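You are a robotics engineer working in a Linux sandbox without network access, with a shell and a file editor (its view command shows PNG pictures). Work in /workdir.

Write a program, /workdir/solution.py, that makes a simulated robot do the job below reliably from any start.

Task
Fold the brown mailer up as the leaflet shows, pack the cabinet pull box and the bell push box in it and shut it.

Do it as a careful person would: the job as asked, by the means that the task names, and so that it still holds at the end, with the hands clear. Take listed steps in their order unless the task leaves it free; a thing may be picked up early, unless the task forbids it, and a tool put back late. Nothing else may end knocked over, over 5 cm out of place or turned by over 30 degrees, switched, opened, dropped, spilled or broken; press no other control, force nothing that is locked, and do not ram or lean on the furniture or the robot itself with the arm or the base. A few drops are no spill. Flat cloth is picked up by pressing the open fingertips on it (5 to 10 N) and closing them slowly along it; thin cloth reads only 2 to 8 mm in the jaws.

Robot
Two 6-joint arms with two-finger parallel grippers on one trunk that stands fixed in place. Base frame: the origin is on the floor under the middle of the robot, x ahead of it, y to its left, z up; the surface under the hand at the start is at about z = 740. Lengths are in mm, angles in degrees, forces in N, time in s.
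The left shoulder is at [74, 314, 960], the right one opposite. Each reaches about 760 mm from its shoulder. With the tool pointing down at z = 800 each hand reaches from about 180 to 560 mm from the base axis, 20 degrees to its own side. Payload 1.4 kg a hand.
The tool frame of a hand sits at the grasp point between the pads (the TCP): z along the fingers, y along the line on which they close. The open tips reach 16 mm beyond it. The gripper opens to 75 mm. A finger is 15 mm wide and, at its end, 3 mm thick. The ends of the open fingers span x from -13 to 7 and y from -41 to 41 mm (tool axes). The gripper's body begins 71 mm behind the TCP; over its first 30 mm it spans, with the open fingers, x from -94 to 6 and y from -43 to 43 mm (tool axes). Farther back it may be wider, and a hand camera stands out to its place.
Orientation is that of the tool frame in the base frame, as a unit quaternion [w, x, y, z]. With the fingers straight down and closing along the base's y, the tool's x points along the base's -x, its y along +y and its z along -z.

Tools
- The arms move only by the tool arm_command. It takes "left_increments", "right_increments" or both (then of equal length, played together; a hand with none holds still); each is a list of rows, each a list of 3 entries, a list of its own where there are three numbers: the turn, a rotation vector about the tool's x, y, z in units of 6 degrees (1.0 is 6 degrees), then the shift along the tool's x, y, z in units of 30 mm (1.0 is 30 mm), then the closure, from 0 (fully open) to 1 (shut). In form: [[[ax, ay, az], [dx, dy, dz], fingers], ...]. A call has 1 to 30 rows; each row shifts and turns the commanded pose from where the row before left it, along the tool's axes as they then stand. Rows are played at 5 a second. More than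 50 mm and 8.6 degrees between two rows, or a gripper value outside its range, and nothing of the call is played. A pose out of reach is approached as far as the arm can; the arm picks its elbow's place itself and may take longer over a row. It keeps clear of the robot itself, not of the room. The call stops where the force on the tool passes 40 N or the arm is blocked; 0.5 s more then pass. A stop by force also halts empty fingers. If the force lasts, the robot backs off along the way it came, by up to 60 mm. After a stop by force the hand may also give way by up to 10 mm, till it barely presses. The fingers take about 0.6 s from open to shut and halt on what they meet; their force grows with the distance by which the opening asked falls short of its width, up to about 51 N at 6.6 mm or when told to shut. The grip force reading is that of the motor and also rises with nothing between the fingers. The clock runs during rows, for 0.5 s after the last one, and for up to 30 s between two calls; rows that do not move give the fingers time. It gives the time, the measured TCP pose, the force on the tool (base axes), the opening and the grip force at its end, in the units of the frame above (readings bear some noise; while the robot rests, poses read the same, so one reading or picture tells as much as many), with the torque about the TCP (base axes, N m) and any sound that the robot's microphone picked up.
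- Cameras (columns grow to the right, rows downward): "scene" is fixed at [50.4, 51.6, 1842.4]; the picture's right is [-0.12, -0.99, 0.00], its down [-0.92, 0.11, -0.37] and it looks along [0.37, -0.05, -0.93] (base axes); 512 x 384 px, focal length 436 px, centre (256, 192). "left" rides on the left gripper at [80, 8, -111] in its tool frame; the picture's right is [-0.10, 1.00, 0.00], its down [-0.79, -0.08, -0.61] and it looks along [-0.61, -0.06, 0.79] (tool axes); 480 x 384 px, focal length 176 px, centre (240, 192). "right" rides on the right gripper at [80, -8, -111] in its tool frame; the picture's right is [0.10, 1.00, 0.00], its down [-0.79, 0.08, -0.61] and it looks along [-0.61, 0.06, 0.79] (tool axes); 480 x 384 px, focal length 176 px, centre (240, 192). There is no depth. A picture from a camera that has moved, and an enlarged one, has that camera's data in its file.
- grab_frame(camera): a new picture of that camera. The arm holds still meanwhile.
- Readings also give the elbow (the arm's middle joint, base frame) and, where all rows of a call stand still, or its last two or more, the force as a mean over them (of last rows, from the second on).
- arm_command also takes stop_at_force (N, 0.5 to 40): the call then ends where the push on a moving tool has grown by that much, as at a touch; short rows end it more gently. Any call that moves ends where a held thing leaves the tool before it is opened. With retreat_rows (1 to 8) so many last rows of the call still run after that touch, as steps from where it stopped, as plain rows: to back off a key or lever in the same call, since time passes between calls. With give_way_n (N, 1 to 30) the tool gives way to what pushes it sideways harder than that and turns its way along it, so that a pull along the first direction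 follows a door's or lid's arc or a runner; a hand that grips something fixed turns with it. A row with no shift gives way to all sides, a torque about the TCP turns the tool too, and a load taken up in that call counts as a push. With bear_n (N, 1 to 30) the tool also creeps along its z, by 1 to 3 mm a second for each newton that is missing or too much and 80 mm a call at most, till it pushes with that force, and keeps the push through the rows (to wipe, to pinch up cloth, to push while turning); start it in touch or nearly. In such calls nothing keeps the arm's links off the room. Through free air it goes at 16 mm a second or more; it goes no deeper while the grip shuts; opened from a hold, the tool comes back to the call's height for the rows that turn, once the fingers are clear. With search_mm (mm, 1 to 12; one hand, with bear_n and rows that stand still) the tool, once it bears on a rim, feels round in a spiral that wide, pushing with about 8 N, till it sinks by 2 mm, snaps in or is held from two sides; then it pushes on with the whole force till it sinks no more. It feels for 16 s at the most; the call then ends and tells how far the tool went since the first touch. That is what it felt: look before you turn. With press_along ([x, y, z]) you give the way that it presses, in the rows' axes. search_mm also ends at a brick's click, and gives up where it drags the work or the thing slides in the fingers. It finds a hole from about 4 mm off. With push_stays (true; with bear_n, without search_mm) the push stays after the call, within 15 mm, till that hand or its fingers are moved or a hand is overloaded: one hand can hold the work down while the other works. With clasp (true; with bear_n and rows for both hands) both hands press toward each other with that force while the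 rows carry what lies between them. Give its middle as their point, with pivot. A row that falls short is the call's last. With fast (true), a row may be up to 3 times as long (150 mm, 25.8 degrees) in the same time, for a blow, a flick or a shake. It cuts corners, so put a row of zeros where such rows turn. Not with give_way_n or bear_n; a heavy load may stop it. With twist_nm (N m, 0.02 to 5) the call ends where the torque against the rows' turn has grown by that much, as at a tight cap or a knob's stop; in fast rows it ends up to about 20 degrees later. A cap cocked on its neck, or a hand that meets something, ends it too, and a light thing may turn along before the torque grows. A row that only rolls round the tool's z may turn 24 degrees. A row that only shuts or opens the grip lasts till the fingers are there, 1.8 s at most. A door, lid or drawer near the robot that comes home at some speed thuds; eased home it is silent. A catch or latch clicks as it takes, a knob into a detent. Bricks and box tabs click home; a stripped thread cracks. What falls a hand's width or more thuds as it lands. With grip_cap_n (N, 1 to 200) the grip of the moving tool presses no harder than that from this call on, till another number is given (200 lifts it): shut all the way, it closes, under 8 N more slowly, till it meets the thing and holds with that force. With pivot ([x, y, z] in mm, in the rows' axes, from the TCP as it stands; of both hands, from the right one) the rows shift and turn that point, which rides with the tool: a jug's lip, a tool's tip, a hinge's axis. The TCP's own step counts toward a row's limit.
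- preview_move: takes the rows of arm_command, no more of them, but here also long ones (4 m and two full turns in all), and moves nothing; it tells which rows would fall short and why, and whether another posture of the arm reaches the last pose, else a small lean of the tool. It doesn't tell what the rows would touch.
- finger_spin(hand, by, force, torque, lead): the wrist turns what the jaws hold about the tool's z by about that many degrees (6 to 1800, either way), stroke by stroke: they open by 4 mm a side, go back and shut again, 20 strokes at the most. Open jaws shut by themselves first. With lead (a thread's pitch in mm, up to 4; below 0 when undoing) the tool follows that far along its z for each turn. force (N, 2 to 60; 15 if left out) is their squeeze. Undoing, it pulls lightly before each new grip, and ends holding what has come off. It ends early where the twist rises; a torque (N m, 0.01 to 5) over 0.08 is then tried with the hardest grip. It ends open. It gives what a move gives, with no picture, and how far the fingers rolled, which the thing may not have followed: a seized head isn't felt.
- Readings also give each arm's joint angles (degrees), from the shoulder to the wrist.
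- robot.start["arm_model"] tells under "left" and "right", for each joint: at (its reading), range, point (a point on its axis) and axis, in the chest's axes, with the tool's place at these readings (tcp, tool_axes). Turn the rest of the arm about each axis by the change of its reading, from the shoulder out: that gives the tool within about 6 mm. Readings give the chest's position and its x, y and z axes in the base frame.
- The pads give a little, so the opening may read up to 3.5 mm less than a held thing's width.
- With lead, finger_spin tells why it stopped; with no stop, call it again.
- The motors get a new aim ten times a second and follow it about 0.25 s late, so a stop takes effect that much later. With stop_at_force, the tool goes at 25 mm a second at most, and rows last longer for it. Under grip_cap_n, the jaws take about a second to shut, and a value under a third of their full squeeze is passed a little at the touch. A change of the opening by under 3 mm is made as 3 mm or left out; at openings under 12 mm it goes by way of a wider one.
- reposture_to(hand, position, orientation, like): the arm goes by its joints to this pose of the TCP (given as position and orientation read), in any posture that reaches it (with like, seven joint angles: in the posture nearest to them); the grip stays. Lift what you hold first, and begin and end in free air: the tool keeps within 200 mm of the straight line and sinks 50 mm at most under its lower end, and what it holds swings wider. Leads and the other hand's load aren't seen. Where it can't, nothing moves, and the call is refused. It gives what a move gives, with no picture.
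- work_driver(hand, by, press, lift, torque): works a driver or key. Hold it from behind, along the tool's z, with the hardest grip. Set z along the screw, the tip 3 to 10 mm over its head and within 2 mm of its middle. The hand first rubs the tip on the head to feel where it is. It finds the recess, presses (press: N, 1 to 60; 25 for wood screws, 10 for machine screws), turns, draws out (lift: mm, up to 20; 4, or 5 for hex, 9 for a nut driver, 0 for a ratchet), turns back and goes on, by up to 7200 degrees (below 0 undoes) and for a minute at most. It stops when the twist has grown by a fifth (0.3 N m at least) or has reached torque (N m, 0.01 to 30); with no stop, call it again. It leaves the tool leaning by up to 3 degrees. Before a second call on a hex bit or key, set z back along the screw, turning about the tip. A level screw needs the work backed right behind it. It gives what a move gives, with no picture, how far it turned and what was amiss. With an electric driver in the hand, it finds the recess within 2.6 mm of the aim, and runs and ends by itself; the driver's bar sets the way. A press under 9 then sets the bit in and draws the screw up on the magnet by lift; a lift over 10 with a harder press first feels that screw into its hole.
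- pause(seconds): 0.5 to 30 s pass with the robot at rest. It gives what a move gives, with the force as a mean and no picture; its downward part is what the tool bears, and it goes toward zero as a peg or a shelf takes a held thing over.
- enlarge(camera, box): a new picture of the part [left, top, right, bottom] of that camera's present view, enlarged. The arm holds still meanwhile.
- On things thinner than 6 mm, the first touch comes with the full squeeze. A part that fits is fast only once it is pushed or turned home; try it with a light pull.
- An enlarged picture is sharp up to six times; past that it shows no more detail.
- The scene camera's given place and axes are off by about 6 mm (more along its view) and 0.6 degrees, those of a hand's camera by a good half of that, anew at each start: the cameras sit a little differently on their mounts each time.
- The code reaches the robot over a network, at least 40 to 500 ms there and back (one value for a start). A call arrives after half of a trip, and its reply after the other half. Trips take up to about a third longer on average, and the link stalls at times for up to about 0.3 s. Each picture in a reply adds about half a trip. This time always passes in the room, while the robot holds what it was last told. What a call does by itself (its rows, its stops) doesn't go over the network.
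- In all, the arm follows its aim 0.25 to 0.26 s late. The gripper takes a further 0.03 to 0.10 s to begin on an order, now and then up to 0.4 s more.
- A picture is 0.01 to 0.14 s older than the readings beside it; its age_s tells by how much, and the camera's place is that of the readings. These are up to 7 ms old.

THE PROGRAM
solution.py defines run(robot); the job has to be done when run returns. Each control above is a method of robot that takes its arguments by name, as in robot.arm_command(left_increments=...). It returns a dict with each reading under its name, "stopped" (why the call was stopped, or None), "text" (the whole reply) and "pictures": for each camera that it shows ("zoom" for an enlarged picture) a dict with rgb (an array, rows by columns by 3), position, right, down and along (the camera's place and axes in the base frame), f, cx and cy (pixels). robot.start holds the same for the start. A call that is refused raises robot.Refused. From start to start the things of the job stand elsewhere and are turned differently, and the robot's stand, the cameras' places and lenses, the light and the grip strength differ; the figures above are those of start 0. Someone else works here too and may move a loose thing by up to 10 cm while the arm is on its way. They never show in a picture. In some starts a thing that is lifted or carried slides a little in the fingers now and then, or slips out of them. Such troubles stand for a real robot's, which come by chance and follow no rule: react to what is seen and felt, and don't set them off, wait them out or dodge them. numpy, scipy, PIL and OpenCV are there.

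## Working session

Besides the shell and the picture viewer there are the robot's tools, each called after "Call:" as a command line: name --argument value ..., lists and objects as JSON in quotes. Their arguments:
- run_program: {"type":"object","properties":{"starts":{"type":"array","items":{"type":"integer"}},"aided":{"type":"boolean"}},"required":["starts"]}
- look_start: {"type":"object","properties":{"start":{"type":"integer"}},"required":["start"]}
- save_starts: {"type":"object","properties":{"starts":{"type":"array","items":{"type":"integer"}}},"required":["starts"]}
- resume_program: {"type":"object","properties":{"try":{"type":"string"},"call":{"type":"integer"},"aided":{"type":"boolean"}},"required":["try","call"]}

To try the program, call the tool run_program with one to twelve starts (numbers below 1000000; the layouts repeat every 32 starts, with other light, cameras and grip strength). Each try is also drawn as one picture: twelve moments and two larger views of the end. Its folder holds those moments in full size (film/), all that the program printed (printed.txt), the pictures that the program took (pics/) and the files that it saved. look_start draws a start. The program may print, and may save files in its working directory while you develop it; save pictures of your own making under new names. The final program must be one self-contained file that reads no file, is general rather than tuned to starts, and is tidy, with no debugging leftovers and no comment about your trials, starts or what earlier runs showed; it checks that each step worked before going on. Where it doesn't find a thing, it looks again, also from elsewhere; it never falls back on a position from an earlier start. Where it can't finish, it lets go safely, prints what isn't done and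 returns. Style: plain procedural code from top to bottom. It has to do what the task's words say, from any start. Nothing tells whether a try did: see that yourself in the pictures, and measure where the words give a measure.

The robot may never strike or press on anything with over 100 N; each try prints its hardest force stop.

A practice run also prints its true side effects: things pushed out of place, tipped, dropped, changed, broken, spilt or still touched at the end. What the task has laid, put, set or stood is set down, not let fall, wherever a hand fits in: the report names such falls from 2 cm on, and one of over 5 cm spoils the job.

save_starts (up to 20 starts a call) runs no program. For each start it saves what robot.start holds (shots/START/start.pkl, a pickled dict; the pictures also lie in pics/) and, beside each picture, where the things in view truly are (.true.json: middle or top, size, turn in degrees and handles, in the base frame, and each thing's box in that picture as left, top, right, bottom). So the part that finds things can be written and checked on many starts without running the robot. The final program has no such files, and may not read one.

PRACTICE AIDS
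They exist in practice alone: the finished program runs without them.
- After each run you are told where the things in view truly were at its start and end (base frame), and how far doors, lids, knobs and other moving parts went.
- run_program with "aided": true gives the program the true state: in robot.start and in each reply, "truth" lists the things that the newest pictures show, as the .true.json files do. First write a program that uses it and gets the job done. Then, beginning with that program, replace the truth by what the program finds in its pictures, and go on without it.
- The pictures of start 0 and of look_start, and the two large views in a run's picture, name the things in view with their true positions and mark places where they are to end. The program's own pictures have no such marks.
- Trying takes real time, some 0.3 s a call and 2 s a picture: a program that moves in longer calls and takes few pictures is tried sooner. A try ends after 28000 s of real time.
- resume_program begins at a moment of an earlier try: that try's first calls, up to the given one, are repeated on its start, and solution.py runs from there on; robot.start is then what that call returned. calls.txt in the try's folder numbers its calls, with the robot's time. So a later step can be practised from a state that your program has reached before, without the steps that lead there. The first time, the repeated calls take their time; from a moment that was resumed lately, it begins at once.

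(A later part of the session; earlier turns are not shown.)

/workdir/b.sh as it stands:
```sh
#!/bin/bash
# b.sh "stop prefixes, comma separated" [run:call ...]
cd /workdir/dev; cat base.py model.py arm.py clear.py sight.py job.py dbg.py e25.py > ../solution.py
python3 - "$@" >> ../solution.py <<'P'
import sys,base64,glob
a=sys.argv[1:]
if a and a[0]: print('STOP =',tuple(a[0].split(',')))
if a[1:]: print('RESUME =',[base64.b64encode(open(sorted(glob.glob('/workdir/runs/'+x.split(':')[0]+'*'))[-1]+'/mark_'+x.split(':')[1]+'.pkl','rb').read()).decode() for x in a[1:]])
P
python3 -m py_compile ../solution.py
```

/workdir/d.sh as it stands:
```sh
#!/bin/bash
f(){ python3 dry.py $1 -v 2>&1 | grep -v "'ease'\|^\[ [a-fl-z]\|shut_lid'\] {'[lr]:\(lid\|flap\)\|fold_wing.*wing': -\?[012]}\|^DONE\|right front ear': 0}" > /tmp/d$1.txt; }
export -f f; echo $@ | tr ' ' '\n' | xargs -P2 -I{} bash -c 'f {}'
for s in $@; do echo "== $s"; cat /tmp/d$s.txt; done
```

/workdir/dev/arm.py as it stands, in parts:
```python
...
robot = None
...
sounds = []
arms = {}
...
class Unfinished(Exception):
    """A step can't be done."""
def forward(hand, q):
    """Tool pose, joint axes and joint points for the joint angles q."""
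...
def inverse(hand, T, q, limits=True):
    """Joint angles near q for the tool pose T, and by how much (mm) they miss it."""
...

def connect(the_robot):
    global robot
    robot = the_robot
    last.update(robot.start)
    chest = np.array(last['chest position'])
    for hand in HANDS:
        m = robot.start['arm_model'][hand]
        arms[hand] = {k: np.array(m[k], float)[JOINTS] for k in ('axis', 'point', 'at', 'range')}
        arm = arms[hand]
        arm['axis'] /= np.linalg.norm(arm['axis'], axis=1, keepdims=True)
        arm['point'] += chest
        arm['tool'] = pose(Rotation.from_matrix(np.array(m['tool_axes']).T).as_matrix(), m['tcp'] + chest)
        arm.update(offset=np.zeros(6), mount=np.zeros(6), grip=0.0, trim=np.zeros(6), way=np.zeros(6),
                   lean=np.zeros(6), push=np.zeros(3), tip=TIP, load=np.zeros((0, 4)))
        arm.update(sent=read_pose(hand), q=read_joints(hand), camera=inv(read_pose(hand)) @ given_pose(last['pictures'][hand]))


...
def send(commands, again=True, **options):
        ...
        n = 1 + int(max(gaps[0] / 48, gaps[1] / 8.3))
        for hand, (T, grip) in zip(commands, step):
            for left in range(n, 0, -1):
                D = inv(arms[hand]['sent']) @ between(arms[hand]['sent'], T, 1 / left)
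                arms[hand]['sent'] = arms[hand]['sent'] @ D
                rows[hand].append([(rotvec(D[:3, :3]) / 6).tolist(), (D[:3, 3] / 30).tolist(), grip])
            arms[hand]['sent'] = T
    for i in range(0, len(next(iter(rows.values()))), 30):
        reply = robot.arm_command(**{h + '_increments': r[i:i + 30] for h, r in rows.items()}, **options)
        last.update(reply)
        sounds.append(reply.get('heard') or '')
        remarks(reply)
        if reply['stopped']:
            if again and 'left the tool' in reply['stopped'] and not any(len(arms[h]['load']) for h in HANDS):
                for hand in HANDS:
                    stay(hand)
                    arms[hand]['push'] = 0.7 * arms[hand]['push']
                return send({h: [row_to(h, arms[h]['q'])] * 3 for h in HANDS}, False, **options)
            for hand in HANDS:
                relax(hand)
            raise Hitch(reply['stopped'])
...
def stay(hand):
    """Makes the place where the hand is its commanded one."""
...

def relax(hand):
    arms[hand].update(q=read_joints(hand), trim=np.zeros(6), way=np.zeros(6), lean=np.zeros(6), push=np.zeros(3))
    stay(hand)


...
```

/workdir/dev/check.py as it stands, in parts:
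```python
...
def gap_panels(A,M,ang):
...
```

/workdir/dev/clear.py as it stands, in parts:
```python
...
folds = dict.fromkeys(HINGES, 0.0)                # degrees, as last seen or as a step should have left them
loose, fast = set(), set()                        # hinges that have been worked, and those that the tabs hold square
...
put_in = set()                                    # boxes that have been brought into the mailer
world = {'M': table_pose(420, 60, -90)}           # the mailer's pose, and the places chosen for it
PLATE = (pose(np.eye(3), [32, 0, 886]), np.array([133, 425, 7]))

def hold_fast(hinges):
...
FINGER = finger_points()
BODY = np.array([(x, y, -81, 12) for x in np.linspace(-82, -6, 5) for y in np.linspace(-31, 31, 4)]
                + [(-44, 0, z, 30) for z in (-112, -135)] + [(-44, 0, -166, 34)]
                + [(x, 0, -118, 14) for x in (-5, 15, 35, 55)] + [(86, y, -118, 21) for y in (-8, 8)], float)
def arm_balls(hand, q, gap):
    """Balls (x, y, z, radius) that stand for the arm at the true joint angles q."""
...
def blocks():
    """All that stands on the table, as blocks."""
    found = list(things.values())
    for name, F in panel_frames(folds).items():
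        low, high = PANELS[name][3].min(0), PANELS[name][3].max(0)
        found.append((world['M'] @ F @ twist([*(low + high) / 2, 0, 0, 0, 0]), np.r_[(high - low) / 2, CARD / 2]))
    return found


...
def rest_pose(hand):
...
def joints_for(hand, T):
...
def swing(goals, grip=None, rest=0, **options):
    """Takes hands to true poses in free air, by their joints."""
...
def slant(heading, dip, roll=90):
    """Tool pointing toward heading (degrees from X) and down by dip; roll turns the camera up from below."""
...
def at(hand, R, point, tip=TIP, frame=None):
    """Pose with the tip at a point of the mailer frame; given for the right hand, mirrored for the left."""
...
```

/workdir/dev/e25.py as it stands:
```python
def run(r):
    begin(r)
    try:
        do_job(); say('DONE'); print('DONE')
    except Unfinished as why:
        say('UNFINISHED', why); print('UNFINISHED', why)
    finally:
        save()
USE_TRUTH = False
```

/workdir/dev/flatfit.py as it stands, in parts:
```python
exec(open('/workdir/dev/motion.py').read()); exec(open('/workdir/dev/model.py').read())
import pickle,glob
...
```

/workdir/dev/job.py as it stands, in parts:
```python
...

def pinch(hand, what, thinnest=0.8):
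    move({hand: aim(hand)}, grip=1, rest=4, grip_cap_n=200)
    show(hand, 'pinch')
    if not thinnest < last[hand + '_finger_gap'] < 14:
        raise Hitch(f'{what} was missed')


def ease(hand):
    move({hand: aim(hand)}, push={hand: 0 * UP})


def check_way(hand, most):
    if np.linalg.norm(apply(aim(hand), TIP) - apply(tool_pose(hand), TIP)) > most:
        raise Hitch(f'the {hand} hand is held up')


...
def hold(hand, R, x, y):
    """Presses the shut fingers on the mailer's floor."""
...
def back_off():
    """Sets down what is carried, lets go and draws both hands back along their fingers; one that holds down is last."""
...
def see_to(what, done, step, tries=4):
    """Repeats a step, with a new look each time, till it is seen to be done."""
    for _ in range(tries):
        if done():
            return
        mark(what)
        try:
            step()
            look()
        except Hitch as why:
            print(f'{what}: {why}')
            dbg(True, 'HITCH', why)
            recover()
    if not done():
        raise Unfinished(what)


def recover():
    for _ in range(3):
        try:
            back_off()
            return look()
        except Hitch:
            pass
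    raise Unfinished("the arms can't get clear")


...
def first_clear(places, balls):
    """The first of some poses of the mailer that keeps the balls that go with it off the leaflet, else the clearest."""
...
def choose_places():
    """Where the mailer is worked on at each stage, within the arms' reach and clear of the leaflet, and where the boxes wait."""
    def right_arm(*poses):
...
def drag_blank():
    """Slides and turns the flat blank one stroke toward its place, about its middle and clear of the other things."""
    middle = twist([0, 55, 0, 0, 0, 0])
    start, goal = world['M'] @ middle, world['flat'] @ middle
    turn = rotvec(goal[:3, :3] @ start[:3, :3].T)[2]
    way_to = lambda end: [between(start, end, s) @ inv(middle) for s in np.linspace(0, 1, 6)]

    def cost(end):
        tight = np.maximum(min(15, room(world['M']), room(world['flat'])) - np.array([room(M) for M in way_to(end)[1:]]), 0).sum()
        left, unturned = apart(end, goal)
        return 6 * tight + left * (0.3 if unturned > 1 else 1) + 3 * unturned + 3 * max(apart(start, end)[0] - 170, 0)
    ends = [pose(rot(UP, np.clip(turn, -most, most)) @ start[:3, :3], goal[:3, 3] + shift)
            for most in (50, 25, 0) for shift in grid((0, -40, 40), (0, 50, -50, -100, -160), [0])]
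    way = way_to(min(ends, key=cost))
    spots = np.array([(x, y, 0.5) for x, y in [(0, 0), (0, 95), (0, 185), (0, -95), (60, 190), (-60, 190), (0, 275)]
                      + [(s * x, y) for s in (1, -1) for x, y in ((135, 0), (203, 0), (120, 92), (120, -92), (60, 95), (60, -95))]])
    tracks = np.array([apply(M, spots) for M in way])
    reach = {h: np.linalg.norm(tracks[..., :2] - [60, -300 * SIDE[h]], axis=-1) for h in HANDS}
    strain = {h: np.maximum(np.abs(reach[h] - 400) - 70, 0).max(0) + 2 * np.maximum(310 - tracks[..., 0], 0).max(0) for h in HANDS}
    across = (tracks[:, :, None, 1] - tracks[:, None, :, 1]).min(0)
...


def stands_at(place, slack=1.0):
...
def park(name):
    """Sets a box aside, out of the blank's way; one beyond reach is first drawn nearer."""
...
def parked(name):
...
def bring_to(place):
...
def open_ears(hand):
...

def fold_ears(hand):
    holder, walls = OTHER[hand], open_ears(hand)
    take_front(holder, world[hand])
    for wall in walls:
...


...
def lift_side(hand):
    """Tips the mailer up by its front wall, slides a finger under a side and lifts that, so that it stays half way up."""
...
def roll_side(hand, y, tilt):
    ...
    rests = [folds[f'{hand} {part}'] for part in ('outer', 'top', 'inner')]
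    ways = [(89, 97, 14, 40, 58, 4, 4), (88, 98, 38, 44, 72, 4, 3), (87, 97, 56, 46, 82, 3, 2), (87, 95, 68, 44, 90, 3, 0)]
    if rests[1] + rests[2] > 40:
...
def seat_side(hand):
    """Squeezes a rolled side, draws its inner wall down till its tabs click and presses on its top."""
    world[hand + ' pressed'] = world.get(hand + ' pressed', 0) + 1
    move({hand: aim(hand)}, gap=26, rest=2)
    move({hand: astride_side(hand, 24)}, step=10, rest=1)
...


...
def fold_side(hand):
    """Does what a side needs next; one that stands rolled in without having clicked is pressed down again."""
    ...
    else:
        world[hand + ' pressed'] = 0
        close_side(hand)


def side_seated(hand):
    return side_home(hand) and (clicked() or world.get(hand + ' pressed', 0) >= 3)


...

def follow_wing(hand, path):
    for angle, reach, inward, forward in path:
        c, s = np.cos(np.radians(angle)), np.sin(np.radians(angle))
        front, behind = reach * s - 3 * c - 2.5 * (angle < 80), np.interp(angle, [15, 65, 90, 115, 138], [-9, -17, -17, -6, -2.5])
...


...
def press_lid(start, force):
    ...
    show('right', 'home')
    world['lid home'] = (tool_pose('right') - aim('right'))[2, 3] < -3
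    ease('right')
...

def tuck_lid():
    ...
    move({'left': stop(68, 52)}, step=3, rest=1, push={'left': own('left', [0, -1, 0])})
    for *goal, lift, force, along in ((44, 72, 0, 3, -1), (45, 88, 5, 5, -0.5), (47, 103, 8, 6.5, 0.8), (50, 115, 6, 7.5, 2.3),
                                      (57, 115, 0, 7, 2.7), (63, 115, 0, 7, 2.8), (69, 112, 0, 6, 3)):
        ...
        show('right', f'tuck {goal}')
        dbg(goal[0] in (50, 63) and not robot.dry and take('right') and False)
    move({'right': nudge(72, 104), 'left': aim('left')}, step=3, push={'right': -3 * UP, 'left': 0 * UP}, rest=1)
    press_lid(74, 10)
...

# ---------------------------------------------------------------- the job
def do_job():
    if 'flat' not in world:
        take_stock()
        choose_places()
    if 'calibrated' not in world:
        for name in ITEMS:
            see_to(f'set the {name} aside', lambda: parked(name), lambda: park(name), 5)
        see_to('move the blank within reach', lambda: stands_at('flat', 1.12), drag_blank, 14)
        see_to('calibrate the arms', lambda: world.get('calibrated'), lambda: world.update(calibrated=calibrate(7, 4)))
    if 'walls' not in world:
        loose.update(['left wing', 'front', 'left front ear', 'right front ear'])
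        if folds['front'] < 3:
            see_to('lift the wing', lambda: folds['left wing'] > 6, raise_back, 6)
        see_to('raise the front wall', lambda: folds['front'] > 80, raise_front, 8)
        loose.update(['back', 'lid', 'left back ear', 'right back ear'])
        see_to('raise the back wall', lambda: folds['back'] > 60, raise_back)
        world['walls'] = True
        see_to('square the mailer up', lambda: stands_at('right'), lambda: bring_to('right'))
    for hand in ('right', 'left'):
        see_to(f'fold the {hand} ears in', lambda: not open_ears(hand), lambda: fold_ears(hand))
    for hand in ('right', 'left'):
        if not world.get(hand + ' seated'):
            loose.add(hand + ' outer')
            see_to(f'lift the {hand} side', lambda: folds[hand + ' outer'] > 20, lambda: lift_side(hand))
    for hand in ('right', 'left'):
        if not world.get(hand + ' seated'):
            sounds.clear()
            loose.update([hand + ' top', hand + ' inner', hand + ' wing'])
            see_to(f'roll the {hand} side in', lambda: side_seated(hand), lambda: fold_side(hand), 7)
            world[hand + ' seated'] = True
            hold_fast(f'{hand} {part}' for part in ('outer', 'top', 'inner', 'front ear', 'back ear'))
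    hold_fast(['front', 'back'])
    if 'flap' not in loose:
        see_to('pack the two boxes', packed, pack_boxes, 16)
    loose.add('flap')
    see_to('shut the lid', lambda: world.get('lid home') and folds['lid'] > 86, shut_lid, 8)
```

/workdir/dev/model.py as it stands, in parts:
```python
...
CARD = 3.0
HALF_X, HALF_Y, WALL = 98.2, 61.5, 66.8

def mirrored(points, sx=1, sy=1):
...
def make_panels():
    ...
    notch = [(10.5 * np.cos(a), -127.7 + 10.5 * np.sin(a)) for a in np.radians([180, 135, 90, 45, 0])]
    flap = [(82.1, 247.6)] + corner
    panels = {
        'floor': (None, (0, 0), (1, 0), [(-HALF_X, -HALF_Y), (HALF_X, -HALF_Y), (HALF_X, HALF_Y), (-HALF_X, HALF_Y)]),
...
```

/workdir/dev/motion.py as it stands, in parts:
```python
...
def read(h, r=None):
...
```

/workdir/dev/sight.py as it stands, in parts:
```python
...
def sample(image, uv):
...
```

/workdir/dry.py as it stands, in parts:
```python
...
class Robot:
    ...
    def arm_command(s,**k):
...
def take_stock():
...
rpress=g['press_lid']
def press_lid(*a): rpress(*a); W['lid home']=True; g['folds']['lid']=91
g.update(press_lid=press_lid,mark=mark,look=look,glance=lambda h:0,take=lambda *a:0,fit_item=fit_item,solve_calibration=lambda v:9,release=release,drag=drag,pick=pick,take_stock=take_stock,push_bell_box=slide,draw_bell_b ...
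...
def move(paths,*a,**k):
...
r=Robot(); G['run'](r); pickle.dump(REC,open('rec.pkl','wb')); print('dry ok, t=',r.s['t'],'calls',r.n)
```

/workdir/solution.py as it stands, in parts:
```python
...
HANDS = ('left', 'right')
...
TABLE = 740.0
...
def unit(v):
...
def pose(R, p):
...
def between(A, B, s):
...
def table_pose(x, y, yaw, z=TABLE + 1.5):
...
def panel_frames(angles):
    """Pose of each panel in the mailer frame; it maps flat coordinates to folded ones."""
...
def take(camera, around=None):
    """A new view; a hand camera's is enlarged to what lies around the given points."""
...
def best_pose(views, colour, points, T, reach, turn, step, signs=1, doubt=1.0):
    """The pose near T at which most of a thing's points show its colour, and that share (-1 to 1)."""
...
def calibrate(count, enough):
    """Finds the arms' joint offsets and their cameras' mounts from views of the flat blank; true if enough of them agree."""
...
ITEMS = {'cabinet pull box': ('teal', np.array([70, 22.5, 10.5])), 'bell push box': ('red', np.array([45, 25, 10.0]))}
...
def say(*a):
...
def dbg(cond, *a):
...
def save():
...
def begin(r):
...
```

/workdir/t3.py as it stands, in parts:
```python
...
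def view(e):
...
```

```bash
cd /workdir && python3 - <<'P'
j=open('dev/job.py').read()
j=j[:j.index("# ---------------------------------------------------------------- the job")]
j+='''# ---------------------------------------------------------------- the job
def get_ready():
    take_stock()
    choose_places()
    for name in ITEMS:
        see_to(f'set the {name} aside', lambda: parked(name), lambda: park(name), 5)
    see_to('move the blank within reach', lambda: stands_at('flat', 1.12), drag_blank, 14)
    see_to('calibrate the arms', lambda: progress['calibrated'], lambda: progress.update(calibrated=calibrate(7, 4)))


def make_walls():
    loose.update(['left wing', 'front', 'left front ear', 'right front ear'])
    see_to('get a hold on the lid', lambda: folds['left wing'] > 6, raise_back, 6)
    see_to('raise the front wall', lambda: folds['front'] > 80, raise_front, 8)
    loose.update(['back', 'lid', 'left back ear', 'right back ear'])
    see_to('raise the back wall', lambda: folds['back'] > 60, raise_back)
    see_to('square the mailer up', lambda: stands_at('right'), lambda: bring_to('right'))


def make_ears():
    for hand in ('right', 'left'):
        see_to(f'fold the {hand} ears in', lambda: not open_ears(hand), lambda: fold_ears(hand))


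def make_sides():
    for hand in ('right', 'left'):
        loose.add(hand + ' outer')
        see_to(f'lift the {hand} side', lambda: folds[hand + ' outer'] > 20, lambda: lift_side(hand))
    for hand in ('right', 'left'):
        sounds.clear()
        loose.update([hand + ' top', hand + ' inner', hand + ' wing'])
        see_to(f'roll the {hand} side in', lambda: side_seated(hand), lambda: fold_side(hand), 7)
        hold_fast(f'{hand} {part}' for part in ('outer', 'top', 'inner', 'front ear', 'back ear'))
    hold_fast(['front', 'back'])


def fill_mailer():
    see_to('pack the two boxes', packed, pack_boxes, 16)


def shut_mailer():
    loose.add('flap')
    see_to('shut the lid', lambda: progress['lid home'] and folds['lid'] > 86, shut_lid, 8)


def give_up():
    """Lets go of everything and takes the hands out of the way, as far as they can move."""
    try:
        back_off()
        swing({hand: rest_pose(hand) for hand in HANDS}, grip=0)
    except Hitch as why:
        print('The hands stay where they are:', why)


STAGES = (('laying the things out', get_ready), ('the front and back wall', make_walls), ('the ears', make_ears),
          ('the side walls', make_sides), ('packing the two boxes', fill_mailer), ('shutting the lid', shut_mailer))


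def run(robot):
    connect(robot)
    for k, (_, stage) in enumerate(STAGES):
        try:
            stage()
        except (Hitch, Unfinished) as why:
            print(f'Stopped: {why}. Not done:', ', '.join(name for name, _ in STAGES[k:]))
            return give_up()
    print('Done: the mailer is folded up and shut, with both boxes in it.')
'''
j=j.replace("""    world[hand + ' pressed'] = world.get(hand + ' pressed', 0) + 1
""","""    progress[hand + ' pressed'] += 1
""").replace("world[hand + ' pressed'] = 0","progress[hand + ' pressed'] = 0").replace("world.get(hand + ' pressed', 0) >= 3","progress[hand + ' pressed'] >= 3")
j=j.replace("world['lid home']","progress['lid home']")
j=j.replace("        raise Unfinished(what)\n","        raise Unfinished(f\"can't {what}\")\n")
j=j.replace("""        dbg(goal[0] in (50, 63) and not robot.dry and take('right') and False)
""","")
j=j.replace("(50, 115, 6, 7.5, 2.3)","(50, 115, 6, 7, 2.3)")
j=j.replace("            print(f'{what}: {why}')\n","            print(f'Trying again to {what}: {why}')\n")
open('dev/job.py','w').write(j)

c=open('dev/clear.py').read()
c=c.replace("""world = {'M': table_pose(420, 60, -90)}           # the mailer's pose, and the places chosen for it
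""","""world = {}                                        # the mailer's pose 'M', and the places chosen for the things
progress = {'calibrated': False, 'left pressed': 0, 'right pressed': 0, 'lid home': False}
""")
c=c.replace("""    for name, F in panel_frames(folds).items():
        low, high""","""    for name, F in panel_frames(folds).items() if 'M' in world else ():
        low, high""")
c=c.replace("""PLATE = (pose(np.eye(3), [32, 0, 886]), np.array([133, 425, 7]))""","""PLATE = (pose(np.eye(3), [32, 0, 886]), np.array([133, 425, 7]))      # what the arms stand on""")
open('dev/clear.py','w').write(c)

a=open('dev/arm.py').read()
a=a.replace("""        reply = robot.arm_command(**{h + '_increments': r[i:i + 30] for h, r in rows.items()}, **options)
""","""        try:
            reply = robot.arm_command(**{h + '_increments': r[i:i + 30] for h, r in rows.items()}, **options)
        except robot.Refused as why:
            reply = {'stopped': f'a move was refused ({why})', 'text': ''}
""")
open('dev/arm.py','w').write(a)

open('dev/e25.py','w').write('''final_run = run
def run(r):
    S = begin(r)
    try:
        for name, stage in STAGES[0 if S is None else 5 if 'flap' in loose else 4:]:
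            stage()
        say('DONE'); print('DONE')
    except Unfinished as why:
        say('UNFINISHED', why); print('UNFINISHED', why); give_up()
    finally:
        save()
USE_TRUTH = False
''')
d=open('dry.py').read()
d=d.replace("W['lid home']=True","g['progress']['lid home']=True")
open('dry.py','w').write(d)

open('final.py','w').write('''# builds the finished solution.py from the dev sources
import re
HEAD = \'\'\'"""Folds a flat mailer up, packs a cabinet pull box and a bell push box in it and shuts it.

The mailer is modelled as panels on hinges.  Its pose and the angles of its creases are found by
fitting that model to the hand cameras' pictures, and every step is repeated till a new look shows
it done.  The card springs back, so each crease is bent beyond the angle at which it has to stay.
Lengths are in mm, angles in degrees and forces in N.
"""
\'\'\'
text = HEAD + ''.join(open(f'/workdir/dev/{f}.py').read() for f in ('base', 'model', 'arm', 'clear', 'sight', 'job'))
text = ''.join(l for l in text.splitlines(True) if not re.match(r'\\s*(dbg|show|mark|where|compare|override|gauge|remarks)\\(', l))
for a, b in (("q, miss = inverse(h, between(now[h], T, k / n), arms[h]['q'] + error)", "q = inverse(h, between(now[h], T, k / n), arms[h]['q'] + error)[0]"),
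             ("T, score = best_pose(views, 'paper', np.array(face + foot + before), table_pose(700, -330, -90, TABLE), 180, 35, 15, signs)",
              "T = best_pose(views, 'paper', np.array(face + foot + before), table_pose(700, -330, -90, TABLE), 180, 35, 15, signs)[0]")):
    assert a in text, a
    text = text.replace(a, b)
text = re.sub(r'\\n+(# -{20})', r'\\n\\n\\n\\1', text)
compile(text, 'solution.py', 'exec')
open('/workdir/solution.py', 'w').write(text)
''')
P
python3 final.py && python3 - <<'P'
import ast,re,builtins
src=open('/workdir/solution.py').read(); t=ast.parse(src)
names=[n.id for n in ast.walk(t) if isinstance(n,ast.Name) and isinstance(n.ctx,ast.Load)]
top=set()
for n in t.body:
    if isinstance(n,(ast.FunctionDef,ast.ClassDef)): top.add(n.name)
    elif isinstance(n,ast.Assign):
        for x in ast.walk(n):
            if isinstance(x,ast.Name) and isinstance(x.ctx,ast.Store) : top.add(x.id)
    elif isinstance(n,(ast.Import,ast.ImportFrom)):
        for a in n.names: top.add(a.asname or a.name)
print('unused top', [x for x in top if x not in names])
for f in t.body:
    if isinstance(f,ast.FunctionDef):
        st={x.id for x in ast.walk(f) if isinstance(x,ast.Name) and isinstance(x.ctx,ast.Store)}|{a.arg for x in ast.walk(f) if isinstance(x,ast.arguments) for a in x.args+([x.vararg] if x.vararg else [])+([x.kwarg] if x.kwarg else [])}|{x.name for x in ast.walk(f) if isinstance(x,(ast.FunctionDef,ast.ExceptHandler)) and x is not f and x.name}
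        ld={x.id for x in ast.walk(f) if isinstance(x,ast.Name) and isinstance(x.ctx,ast.Load)}
        if st-ld-{'_','robot'}: print(f.name,'unused',st-ld-{'_'})
        u=ld-st-top-set(dir(builtins))
        if u: print(f.name,'UNDEFINED',u)
print(len(src.splitlines()), 'lines; longest', max(map(len,src.splitlines())), sum(len(l)>130 for l in src.splitlines()))
print([f.name for f in t.body if isinstance(f,ast.FunctionDef) and not ast.get_docstring(f) and f.end_lineno-f.lineno>6])
P
grep -n "truth\|open(\|pickle\|start [0-9]\|run 0" solution.py; awk 'length>130' solution.py
```

```text
unused top ['WALL', 'run']
settle UNDEFINED {'tries', 'most', 'within'}
1984 lines; longest 143 6
['connect', 'recover', 'fold_ears', 'make_sides', 'run']
        'front': ('floor', (0, -HALF_Y), (-1, 0), [(-94.9, -127.7)] + notch + [(94.9, -127.7), (94.9, -HALF_Y), (-94.9, -HALF_Y)]),
    for a, b, radius in ((pt[1], pt[2], 40), (pt[2], pt[3], 38), (pt[3], wrist, 33), (wrist, wrist + 68 * unit(pt[4] - wrist), 35)):
    card, warmth, light, clear = np.moveaxis(sample(view['layers'], edges['uv'][:, None] + steps[..., None] * edges['across'][:, None]), -1, 0)
    world['lid'] = first_clear([(442 - 9 * k, 10 - 4 * k, -92 - k) for k in range(3)], right_arm((slant(180, 20, 0), (170, 70, 135))))
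                      + [(s * x, y) for s in (1, -1) for x, y in ((135, 0), (203, 0), (120, 92), (120, -92), (60, 95), (60, -95))]])
    strain = {h: np.maximum(np.abs(reach[h] - 400) - 70, 0).max(0) + 2 * np.maximum(310 - tracks[..., 0], 0).max(0) for h in HANDS}
```

```bash
cd /workdir && python3 - <<'P'
def sub(f,*pairs):
    s=open(f).read()
    for a,b in pairs:
        assert a in s,(f,a); s=s.replace(a,b)
    open(f,'w').write(s)
sub('dev/model.py',("HALF_X, HALF_Y, WALL = 98.2, 61.5, 66.8","HALF_X, HALF_Y = 98.2, 61.5"),
 ("""        'front': ('floor', (0, -HALF_Y), (-1, 0), [(-94.9, -127.7)] + notch + [(94.9, -127.7), (94.9, -HALF_Y), (-94.9, -HALF_Y)]),
""","""        'front': ('floor', (0, -HALF_Y), (-1, 0), front),
"""),("""    flap = [(82.1, 247.6)] + corner
""","""    front = [(-94.9, -127.7)] + notch + [(94.9, -127.7), (94.9, -HALF_Y), (-94.9, -HALF_Y)]
    flap = [(82.1, 247.6)] + corner
"""))
sub('dev/clear.py',("""    for a, b, radius in ((pt[1], pt[2], 40), (pt[2], pt[3], 38), (pt[3], wrist, 33), (wrist, wrist + 68 * unit(pt[4] - wrist), 35)):
""","""    motor = wrist + 68 * unit(pt[4] - wrist)
    for a, b, radius in ((pt[1], pt[2], 40), (pt[2], pt[3], 38), (pt[3], wrist, 33), (wrist, motor, 35)):
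"""))
sub('dev/sight.py',("""    card, warmth, light, clear = np.moveaxis(sample(view['layers'], edges['uv'][:, None] + steps[..., None] * edges['across'][:, None]), -1, 0)
""","""    probes = edges['uv'][:, None] + steps[..., None] * edges['across'][:, None]
    card, warmth, light, clear = np.moveaxis(sample(view['layers'], probes), -1, 0)
"""))
sub('dev/job.py',("""    world['lid'] = first_clear([(442 - 9 * k, 10 - 4 * k, -92 - k) for k in range(3)], right_arm((slant(180, 20, 0), (170, 70, 135))))
""","""    world['lid'] = first_clear([(442 - 9 * k, 10 - 4 * k, -92 - k) for k in range(3)], right_arm(
        (slant(180, 20, 0), (170, 70, 135))))
"""),("""    spots = np.array([(x, y, 0.5) for x, y in [(0, 0), (0, 95), (0, 185), (0, -95), (60, 190), (-60, 190), (0, 275)]
                      + [(s * x, y) for s in (1, -1) for x, y in ((135, 0), (203, 0), (120, 92), (120, -92), (60, 95), (60, -95))]])
""","""    sides = [(135, 0), (203, 0), (120, 92), (120, -92), (60, 95), (60, -95), (60, 190)]
    spots = np.array([(x, y, 0.5) for x, y in [(0, 0), (0, 95), (0, 185), (0, -95), (0, 275)] + sides + mirrored(sides, -1)])
"""),("""    strain = {h: np.maximum(np.abs(reach[h] - 400) - 70, 0).max(0) + 2 * np.maximum(310 - tracks[..., 0], 0).max(0) for h in HANDS}
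""","""    cramped = 2 * np.maximum(310 - tracks[..., 0], 0).max(0)
    strain = {h: np.maximum(np.abs(reach[h] - 400) - 70, 0).max(0) + cramped for h in HANDS}
"""),("""def recover():
""","""def recover():
    \"\"\"Gets the hands clear after a hitch and sees how things stand.\"\"\"
"""),("""def fold_ears(hand):
""","""def fold_ears(hand):
    \"\"\"Folds a side's ears in while the other hand holds the mailer by its front wall.\"\"\"
"""),("""def make_sides():
""","""def make_sides():
    \"\"\"Lifts both outer walls, then rolls each inner wall in till its tabs hold.\"\"\"
"""),("""def get_ready():
""","""def get_ready():
    \"\"\"Finds the things, clears the table's middle and lays the blank there.\"\"\"
"""),("""def make_walls():
""","""def make_walls():
    \"\"\"Stands the front and back wall up; a wing is first bent up a little as a handle for the back one.\"\"\"
"""),("""def follow_wing(hand, path):
""","""def follow_wing(hand, path):
    \"\"\"Leads the front fingertip along with a wing: its angle, how far from its crease, and the push inward and forward.\"\"\"
"""),("""def check_way(hand, most):
""","""def check_way(hand, most):
    \"\"\"Makes sure that the fingertip is within so many mm of where it was sent.\"\"\"
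"""),("""def ease(hand):
""","""def ease(hand):
    \"\"\"Takes the push off a hand.\"\"\"
"""),("""def pinch(hand, what, thinnest=0.8):
""","""def pinch(hand, what, thinnest=0.8):
    \"\"\"Shuts the fingers and makes sure that they hold card.\"\"\"
"""),("""    for *goal, lift, force, along in ((44, 72, 0, 3, -1), (45, 88, 5, 5, -0.5), (47, 103, 8, 6.5, 0.8), (50, 115, 6, 7, 2.3),
                                      (57, 115, 0, 7, 2.7), (63, 115, 0, 7, 2.8), (69, 112, 0, 6, 3)):
""","""    # lid and flap angle, how far a sagging lid is lifted, the push against the flap and along it
    for *goal, lift, force, along in ((44, 72, 0, 3, -1), (45, 88, 5, 5, -0.5), (47, 103, 8, 6.5, 0.8), (50, 115, 6, 7, 2.3),
                                      (57, 115, 0, 7, 2.7), (63, 115, 0, 7, 2.8), (69, 112, 0, 6, 3)):
"""),("""    ways = [(89, 97, 14, 40, 58, 4, 4), (88, 98, 38,""","""    # the three creases' angles, the fingertip's distance from the last, the tool's dip, the room in the jaws, the push
    ways = [(89, 97, 14, 40, 58, 4, 4), (88, 98, 38,"""))
sub('dev/arm.py',("""def connect(the_robot):
""","""def connect(the_robot):
    \"\"\"Takes over the robot's first readings and its arm models.\"\"\"
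"""),("""def relax(hand):
""","""def relax(hand):
    \"\"\"Drops a hand's aim and push, so that it rests where it is.\"\"\"
"""))
P
grep -n "WALL" dev/*.py dry.py | grep -v "job_\|^dev/e" | head -3; ./b.sh "" && ./d.sh 5 30 && python3 final.py && python3 dry.py 12 | grep -v "'ease'\|shut_lid'\] {'[lr]:\(lid\|flap\)\|fold_wing.*wing': -\?[012]}" | tail -5 | cut -c1-200
```

```text
== 5
   places [(410.0, 110.0, -56), (430.0, 10.0, -90), (442.0, 10.0, -92)]
   park cabinet pull box 180 24 -16
   park cabinet pull box 180 12 20
   park bell push box 0 0 42
   drag [425. 186.] -146 [  0. -95.] [ 60. 190.] 35
   drag [401. 147.] -96 [-135.    0.] [120.  92.] 43
   drag [410. 110.] -56 [-120.   92.] [120. -92.] 4
[ get a hold on the lid 266
   !! route right -7 106 19
  !! shut the lid ['tuck_lid', 'shut_lid', 'shut_mailer'] {'l:lid': -1}
  !! shut the lid ['tuck_lid', 'shut_lid', 'shut_mailer'] {'l:lid': -2}
  !! shut the lid ['tuck_lid', 'shut_lid', 'shut_mailer'] {'l:lid': -6}
  !! shut the lid ['tuck_lid', 'shut_lid', 'shut_mailer'] {'l:lid': -8}
  !! shut the lid ['tuck_lid', 'shut_lid', 'shut_mailer'] {'l:lid': -9}
  !! shut the lid ['tuck_lid', 'shut_lid', 'shut_mailer'] {'l:lid': -9}
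  !! shut the lid ['tuck_lid', 'shut_lid', 'shut_mailer'] {'l:lid': -6}
  !! shut the lid ['tuck_lid', 'shut_lid', 'shut_mailer'] {'l:lid': -4}
dry ok, t= 1185.9 calls 525
== 30
   places [(406.0, 182.0, -48), (430.0, 25.0, -96), (442.0, 10.0, -92)]
   park cabinet pull box 180 0 25
   park bell push box 180 0 40
   drag [396. 239.] -111 [-120.  -92.] [120.  92.] 81
   drag [399. 192.] -61 [-120.   92.] [203.   0.] 42
   drag [406. 182.] -48 [-120.   92.] [120. -92.] -12
[ get a hold on the lid 236
94   !! raise the back wall ['raise_back', 'make_walls'] arms,plate,jl,jr [499.  -1.   1.  19.] [  -7.  -19.  174.   -1.   50. -107.] 
  !! shut the lid ['tuck_lid', 'shut_lid', 'shut_mailer'] {'l:lid': -1}
  !! shut the lid ['tuck_lid', 'shut_lid', 'shut_mailer'] {'l:lid': -2}
  !! shut the lid ['tuck_lid', 'shut_lid', 'shut_mailer'] {'l:lid': -6}
  !! shut the lid ['tuck_lid', 'shut_lid', 'shut_mailer'] {'l:lid': -8}
  !! shut the lid ['tuck_lid', 'shut_lid', 'shut_mailer'] {'l:lid': -9}
  !! shut the lid ['tuck_lid', 'shut_lid', 'shut_mailer'] {'l:lid': -9}
  !! shut the lid ['tuck_lid', 'shut_lid', 'shut_mailer'] {'l:lid': -6}
  !! shut the lid ['tuck_lid', 'shut_lid', 'shut_mailer'] {'l:lid': -4}
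dry ok, t= 1206.1 calls 535
  !!  ['tuck_lid', 'shut_lid', 'shut_mailer'] {'l:lid': -9}
  !!  ['tuck_lid', 'shut_lid', 'shut_mailer'] {'l:lid': -6}
  !!  ['tuck_lid', 'shut_lid', 'shut_mailer'] {'l:lid': -4}
Done: the mailer is folded up and shut, with both boxes in it.
dry ok, t= 1163.5 calls 511
```

```bash
cd /workdir && cat dev/check.py | head -30 && ./b.sh "" && cat > /tmp/b.py <<'P'
exec(open('/workdir/t.py').read())
g['world']['M']=table_pose(442,10,-92)
for h in HANDS: hold_fast(f'{h} {p}' for p in ('outer','top','inner','front ear','back ear'))
hold_fast(['front','back'])
for y,z in ((90,100),(76,52),(68,52),(64.5,52)):
    T=at('left',slant(180,38,0),[-3,y,z]); q=joints_for('left',T); A=arm_balls('left',q,0); A=A[:len(FINGER)*2+len(BODY)]; B=A[A[:,3]>0]
    print(y,z,[(L,round(gap_panels(B,world['M'],dict(folds,lid=L,flap=60))['lid'],1),round(gap_panels(A[A[:,3]==0],world['M'],dict(folds,lid=L,flap=60))['lid'],1)) for L in (41,44,47,50,53)])
P
python3 /tmp/b.py
```

```text
FING=FINGER
def gap_between(A,B):
    from scipy.spatial.distance import cdist
    return (cdist(A[:,:3],B[:,:3])-A[:,3:]-B[:,3]).min()
def gap_plate(A):
    A=A[A[:,0]<400]; A=A[np.hypot(A[:,0]-70,np.abs(A[:,1])-300)>110]
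    if not len(A): return 200
    d=np.maximum(np.abs(A[:,:3]-[32,0,886])-[133,425,7],0)
    return (np.linalg.norm(d,axis=1)-A[:,3]).min()
def gap_panels(A,M,ang):
    out={}
    for n,F in panel_frames(ang).items():
        p=apply(inv(M@F),A[:,:3]); o=PANELS[n][3]; a=o; b=np.roll(o,-1,0)
        t=np.clip(((p[:,None,:2]-a)*(b-a)).sum(-1)/((b-a)**2).sum(-1),0,1)
        d=np.linalg.norm(p[:,None,:2]-a-t[...,None]*(b-a),axis=-1).min(1)*~inside(o,p[:,:2])
        out[n]=(np.hypot(d,np.maximum(np.abs(p[:,2])-1.5,0))-A[:,3]).min()
    return out
def margin(h,q):
    lo,hi=arms[h]['range'].T
    return min((q-lo).min(),(hi-q).min(),q[2]-25)
def inside(o,p):
    a=o; b=np.roll(o,-1,0)
    c=((a[:,1]>p[:,None,1])!=(b[:,1]>p[:,None,1]))&(p[:,None,0]<(b[:,0]-a[:,0])*(p[:,None,1]-a[:,1])/(b[:,1]-a[:,1]+1e-12)+a[:,0])
    return c.sum(1)%2==1
90 100 [(41, np.float64(49.5), np.float64(37.9)), (44, np.float64(53.4), np.float64(38.1)), (47, np.float64(57.1), np.float64(38.2)), (50, np.float64(60.6), np.float64(38.2)), (53, np.float64(61.9), np.float64(38.2))]
76 52 [(41, np.float64(7.5), np.float64(5.9)), (44, np.float64(10.0), np.float64(6.2)), (47, np.float64(12.4), np.float64(6.5)), (50, np.float64(14.8), np.float64(6.7)), (53, np.float64(17.1), np.float64(6.9))]
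68 52 [(41, np.float64(1.4), np.float64(0.0)), (44, np.float64(4.2), np.float64(0.5)), (47, np.float64(7.0), np.float64(1.0)), (50, np.float64(9.7), np.float64(1.5)), (53, np.float64(12.3), np.float64(1.7))]
64.5 52 [(41, np.float64(-1.2), np.float64(0.0)), (44, np.float64(1.7), np.float64(0.0)), (47, np.float64(4.6), np.float64(0.0)), (50, np.float64(7.4), np.float64(0.0)), (53, np.float64(10.2), np.float64(0.0))]
```

```bash
cd /workdir && python3 final.py && cp solution.py dev/final_064.py && tail -25 solution.py
```

```text
    see_to('shut the lid', lambda: progress['lid home'] and folds['lid'] > 86, shut_lid, 8)


def give_up():
    """Lets go of everything and takes the hands out of the way, as far as they can move."""
    try:
        back_off()
        swing({hand: rest_pose(hand) for hand in HANDS}, grip=0)
    except Hitch as why:
        print('The hands stay where they are:', why)


STAGES = (('laying the things out', get_ready), ('the front and back wall', make_walls), ('the ears', make_ears),
          ('the side walls', make_sides), ('packing the two boxes', fill_mailer), ('shutting the lid', shut_mailer))


def run(robot):
    connect(robot)
    for k, (_, stage) in enumerate(STAGES):
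        try:
            stage()
        except (Hitch, Unfinished) as why:
            print(f'Stopped: {why}. Not done:', ', '.join(name for name, _ in STAGES[k:]))
            return give_up()
    print('Done: the mailer is folded up and shut, with both boxes in it.')
```

Call:
run_program --starts '[196,203,205,206,207,210,212,213,214,217,218,220]'

```text
start 196: the program ran to its end; ended at 1528 s after 786 calls; force stops 0; side effects: none; picture: runs/064_start196/film.png
truly, at the start (base frame, mm): brown mailer middle [332.0, -99.0, 741.0], turned -89.0 degrees; cabinet pull box middle [639.0, 203.0, 750.0], turned -76.0 degrees; brown mailer inside top [336.0, -99.0, 743.0], turned -89.0 degrees; bell push box middle [473.0, -376.0, 750.0], turned -58.0 degrees; brown mailer right inner wall middle [336.0, -304.0, 741.0], turned to 0.0 degrees (shut 90.0, open 0.0); brown mailer left inner wall middle [327.0, 106.0, 741.0], turned to 0.0 degrees (shut 90.0, open 0.0); brown mailer right wall top middle [336.0, -268.0, 741.0], turned to 0.0 degrees (shut 90.0, open 0.0); brown mailer left wall top middle [328.0, 70.0, 741.0], turned to 0.0 degrees (shut 90.0, open 0.0); brown mailer right outer wall middle [335.0, -231.0, 741.0], turned to 0.0 degrees (shut 90.0, open 0.0); brown mailer right front ear middle [241.0, -224.0, 741.0], turned to -0.0 degrees (shut 90.0, open 0.0); brown mailer left outer wall middle [329.0, 33.0, 741.0], turned to 0.0 degrees (shut 90.0, open 0.0); brown mailer right back ear middle [428.0, -219.0, 741.0], turned to 0.0 degrees (shut 90.0, open 0.0)
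truly, at the end (base frame, mm): brown mailer middle [414.0, -12.0, 741.0], turned -89.0 degrees; cabinet pull box middle [450.0, -14.0, 753.0], turned 91.0 degrees; brown mailer inside top [418.0, -12.0, 743.0], turned -89.0 degrees; bell push box middle [401.0, -16.0, 753.0], turned 91.0 degrees; brown mailer left wall top middle [412.0, 83.0, 809.0], turned to 84.6 degrees (shut 90.0, open 0.0); brown mailer right wall top middle [415.0, -108.0, 809.0], turned to 86.9 degrees (shut 90.0, open 0.0); brown mailer left front ear middle [378.0, 82.0, 774.0], turned to 89.5 degrees (shut 90.0, open 0.0); brown mailer right front ear middle [381.0, -108.0, 774.0], turned to 89.5 degrees (shut 90.0, open 0.0); brown mailer left lid wing middle [413.0, 69.0, 782.0], turned to 103.1 degrees (shut 90.0, open 0.0); brown mailer left outer wall middle [412.0, 86.0, 775.0], turned to 89.6 degrees (shut 90.0, open 0.0); brown mailer left inner wall middle [412.0, 79.0, 776.0], turned to 94.7 degrees (shut 90.0, open 0.0); brown mailer right lid wing middle [416.0, -96.0, 781.0], turned to 97.4 degrees (shut 90.0, open 0.0); brown mailer right outer wall middle [415.0, -111.0, 775.0], turned to 89.6 degrees (shut 90.0, open 0.0); brown mailer right inner wall middle [415.0, -104.0, 776.0], turned to 92.5 degrees (shut 90.0, open 0.0); brown mailer lid middle [414.0, -12.0, 806.0], turned to 91.1 degrees (shut 90.0, open 0.0); brown mailer front wall middle [352.0, -14.0, 775.0], turned to 89.2 degrees (shut 90.0, open 0.0)
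truly, parts that move: brown mailer right inner wall turns from 90 (shut) to 0 (open) degrees: 0 at the start, 0 to 99.2 on the way, 92.5 at the end; brown mailer left inner wall turns from 90 (shut) to 0 (open) degrees: 0 at the start, 0 to 111.6 on the way, 94.7 at the end; brown mailer right wall top turns from 90 (shut) to 0 (open) degrees: 0 at the start, 0 to 97.9 on the way, 86.9 at the end; brown mailer left wall top turns from 90 (shut) to 0 (open) degrees: 0 at the start, 0 to 99.3 on the way, 84.6 at the end; brown mailer right outer wall turns from 90 (shut) to 0 (open) degrees: 0 at the start, 0 to 90.6 on the way, 89.6 at the end; brown mailer right front ear turns from 90 (shut) to 0 (open) degrees: -0 at the start, -78.1 to 172 on the way, 89.5 at the end; brown mailer left outer wall turns from 90 (shut) to 0 (open) degrees: 0 at the start, 0 to 90.4 on the way, 89.6 at the end; brown mailer right back ear turns from 90 (shut) to 0 (open) degrees: 0 at the start, -1.2 to 172 on the way, 89.6 at the end
Done: the mailer is folded up and shut, with both boxes in it.

start 203: the program ran to its end; ended at 1368 s after 750 calls; force stops 0; side effects: none; picture: runs/064_start203/film.png
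truly, at the start (base frame, mm): brown mailer middle [369.0, 14.0, 741.0], turned -94.0 degrees; cabinet pull box middle [390.0, 347.0, 750.0], turned -19.0 degrees; brown mailer inside top [373.0, 13.0, 743.0], turned -94.0 degrees; bell push box middle [494.0, -270.0, 750.0], turned 17.0 degrees; brown mailer right front ear middle [267.0, -102.0, 741.0], turned to -0.0 degrees (shut 90.0, open 0.0); brown mailer right outer wall middle [360.0, -118.0, 741.0], turned to 0.0 degrees (shut 90.0, open 0.0); brown mailer right wall top middle [358.0, -155.0, 741.0], turned to 0.0 degrees (shut 90.0, open 0.0); brown mailer right inner wall middle [355.0, -191.0, 741.0], turned to 0.0 degrees (shut 90.0, open 0.0); brown mailer front wall middle [275.0, 20.0, 741.0], turned to 0.0 degrees (shut 90.0, open 0.0); brown mailer right back ear middle [454.0, -115.0, 741.0], turned to 0.0 degrees (shut 90.0, open 0.0); brown mailer back wall middle [464.0, 7.0, 741.0], turned to -0.0 degrees (shut 90.0, open 0.0); brown mailer right lid wing middle [550.0, -111.0, 741.0], turned to 0.0 degrees (shut 90.0, open 0.0); brown mailer left front ear middle [284.0, 142.0, 741.0], turned to -0.0 degrees (shut 90.0, open 0.0); brown mailer left outer wall middle [378.0, 145.0, 741.0], turned to 0.0 degrees (shut 90.0, open 0.0); brown mailer lid middle [557.0, 1.0, 741.0], turned to -0.0 degrees (shut 90.0, open 0.0); brown mailer left back ear middle [471.0, 130.0, 741.0], turned to 0.0 degrees (shut 90.0, open 0.0)
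truly, at the end (base frame, mm): brown mailer middle [427.0, -14.0, 741.0], turned -87.0 degrees; cabinet pull box middle [463.0, -19.0, 753.0], turned -87.0 degrees; brown mailer inside top [431.0, -14.0, 743.0], turned -87.0 degrees; bell push box middle [415.0, -24.0, 753.0], turned 94.0 degrees; brown mailer left wall top middle [422.0, 81.0, 809.0], turned to 86.3 degrees (shut 90.0, open 0.0); brown mailer right wall top middle [432.0, -110.0, 809.0], turned to 88.1 degrees (shut 90.0, open 0.0); brown mailer left front ear middle [388.0, 79.0, 774.0], turned to 89.5 degrees (shut 90.0, open 0.0); brown mailer right front ear middle [398.0, -111.0, 774.0], turned to 89.5 degrees (shut 90.0, open 0.0); brown mailer left lid wing middle [423.0, 67.0, 782.0], turned to 103.2 degrees (shut 90.0, open 0.0); brown mailer left outer wall middle [422.0, 84.0, 775.0], turned to 89.6 degrees (shut 90.0, open 0.0); brown mailer left inner wall middle [422.0, 77.0, 776.0], turned to 93.1 degrees (shut 90.0, open 0.0); brown mailer right lid wing middle [432.0, -99.0, 781.0], turned to 95.9 degrees (shut 90.0, open 0.0); brown mailer right outer wall middle [433.0, -113.0, 775.0], turned to 89.6 degrees (shut 90.0, open 0.0); brown mailer right inner wall middle [432.0, -106.0, 776.0], turned to 91.3 degrees (shut 90.0, open 0.0); brown mailer lid middle [427.0, -14.0, 806.0], turned to 91.1 degrees (shut 90.0, open 0.0); brown mailer front wall middle [365.0, -18.0, 775.0], turned to 89.3 degrees (shut 90.0, open 0.0)
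truly, parts that move: brown mailer right front ear turns from 90 (shut) to 0 (open) degrees: -0 at the start, -77.2 to 172 on the way, 89.5 at the end; brown mailer right outer wall turns from 90 (shut) to 0 (open) degrees: 0 at the start, 0 to 90.6 on the way, 89.6 at the end; brown mailer right wall top turns from 90 (shut) to 0 (open) degrees: 0 at the start, 0 to 98.1 on the way, 88.1 at the end; brown mailer right inner wall turns from 90 (shut) to 0 (open) degrees: 0 at the start, 0 to 108.8 on the way, 91.3 at the end; brown mailer front wall turns from 90 (shut) to 0 (open) degrees: 0 at the start, 0 to 160.8 on the way, 89.3 at the end; brown mailer right back ear turns from 90 (shut) to 0 (open) degrees: 0 at the start, -1.2 to 172 on the way, 89.6 at the end; brown mailer back wall turns from 90 (shut) to 0 (open) degrees: -0 at the start, -0 to 140.1 on the way, 91.1 at the end; brown mailer right lid wing turns from 90 (shut) to 0 (open) degrees: 0 at the start, -3 to 169.6 on the way, 95.9 at the end
Done: the mailer is folded up and shut, with both boxes in it.

start 205: the program ran to its end; ended at 1621 s after 841 calls; force stops 0; side effects: none; picture: runs/064_start205/film.png
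truly, at the start (base frame, mm): brown mailer middle [284.0, 79.0, 741.0], turned -105.0 degrees; cabinet pull box middle [535.0, 366.0, 750.0], turned -61.0 degrees; brown mailer inside top [288.0, 78.0, 743.0], turned -105.0 degrees; bell push box middle [544.0, -178.0, 750.0], turned -37.0 degrees; brown mailer left inner wall middle [336.0, 277.0, 741.0], turned to 0.0 degrees (shut 90.0, open 0.0); brown mailer left wall top middle [327.0, 242.0, 741.0], turned to 0.0 degrees (shut 90.0, open 0.0); brown mailer left front ear middle [225.0, 221.0, 741.0], turned to -0.0 degrees (shut 90.0, open 0.0); brown mailer right inner wall middle [232.0, -119.0, 741.0], turned to 0.0 degrees (shut 90.0, open 0.0); brown mailer left outer wall middle [318.0, 207.0, 741.0], turned to 0.0 degrees (shut 90.0, open 0.0); brown mailer right wall top middle [241.0, -84.0, 741.0], turned to 0.0 degrees (shut 90.0, open 0.0); brown mailer right back ear middle [343.0, -63.0, 741.0], turned to 0.0 degrees (shut 90.0, open 0.0); brown mailer left back ear middle [406.0, 174.0, 741.0], turned to 0.0 degrees (shut 90.0, open 0.0); brown mailer right lid wing middle [438.0, -78.0, 741.0], turned to 0.0 degrees (shut 90.0, open 0.0); brown mailer right outer wall middle [250.0, -49.0, 741.0], turned to 0.0 degrees (shut 90.0, open 0.0)
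truly, at the end (base frame, mm): brown mailer middle [468.0, -15.0, 741.0], turned -85.0 degrees; cabinet pull box middle [502.0, -11.0, 753.0], turned -86.0 degrees; brown mailer inside top [472.0, -14.0, 743.0], turned -85.0 degrees; bell push box middle [454.0, -17.0, 753.0], turned 95.0 degrees; brown mailer left wall top middle [460.0, 80.0, 809.0], turned to 87.5 degrees (shut 90.0, open 0.0); brown mailer right wall top middle [476.0, -110.0, 809.0], turned to 86.8 degrees (shut 90.0, open 0.0); brown mailer left front ear middle [426.0, 77.0, 774.0], turned to 89.5 degrees (shut 90.0, open 0.0); brown mailer right front ear middle [441.0, -112.0, 774.0], turned to 89.5 degrees (shut 90.0, open 0.0); brown mailer left lid wing middle [462.0, 66.0, 782.0], turned to 103.2 degrees (shut 90.0, open 0.0); brown mailer left outer wall middle [459.0, 83.0, 775.0], turned to 89.6 degrees (shut 90.0, open 0.0); brown mailer left inner wall middle [460.0, 76.0, 776.0], turned to 91.8 degrees (shut 90.0, open 0.0); brown mailer right lid wing middle [475.0, -98.0, 781.0], turned to 97.2 degrees (shut 90.0, open 0.0); brown mailer right outer wall middle [476.0, -113.0, 775.0], turned to 89.6 degrees (shut 90.0, open 0.0); brown mailer right inner wall middle [475.0, -106.0, 776.0], turned to 92.6 degrees (shut 90.0, open 0.0); brown mailer lid middle [468.0, -15.0, 806.0], turned to 91.1 degrees (shut 90.0, open 0.0); brown mailer front wall middle [406.0, -20.0, 775.0], turned to 89.3 degrees (shut 90.0, open 0.0)
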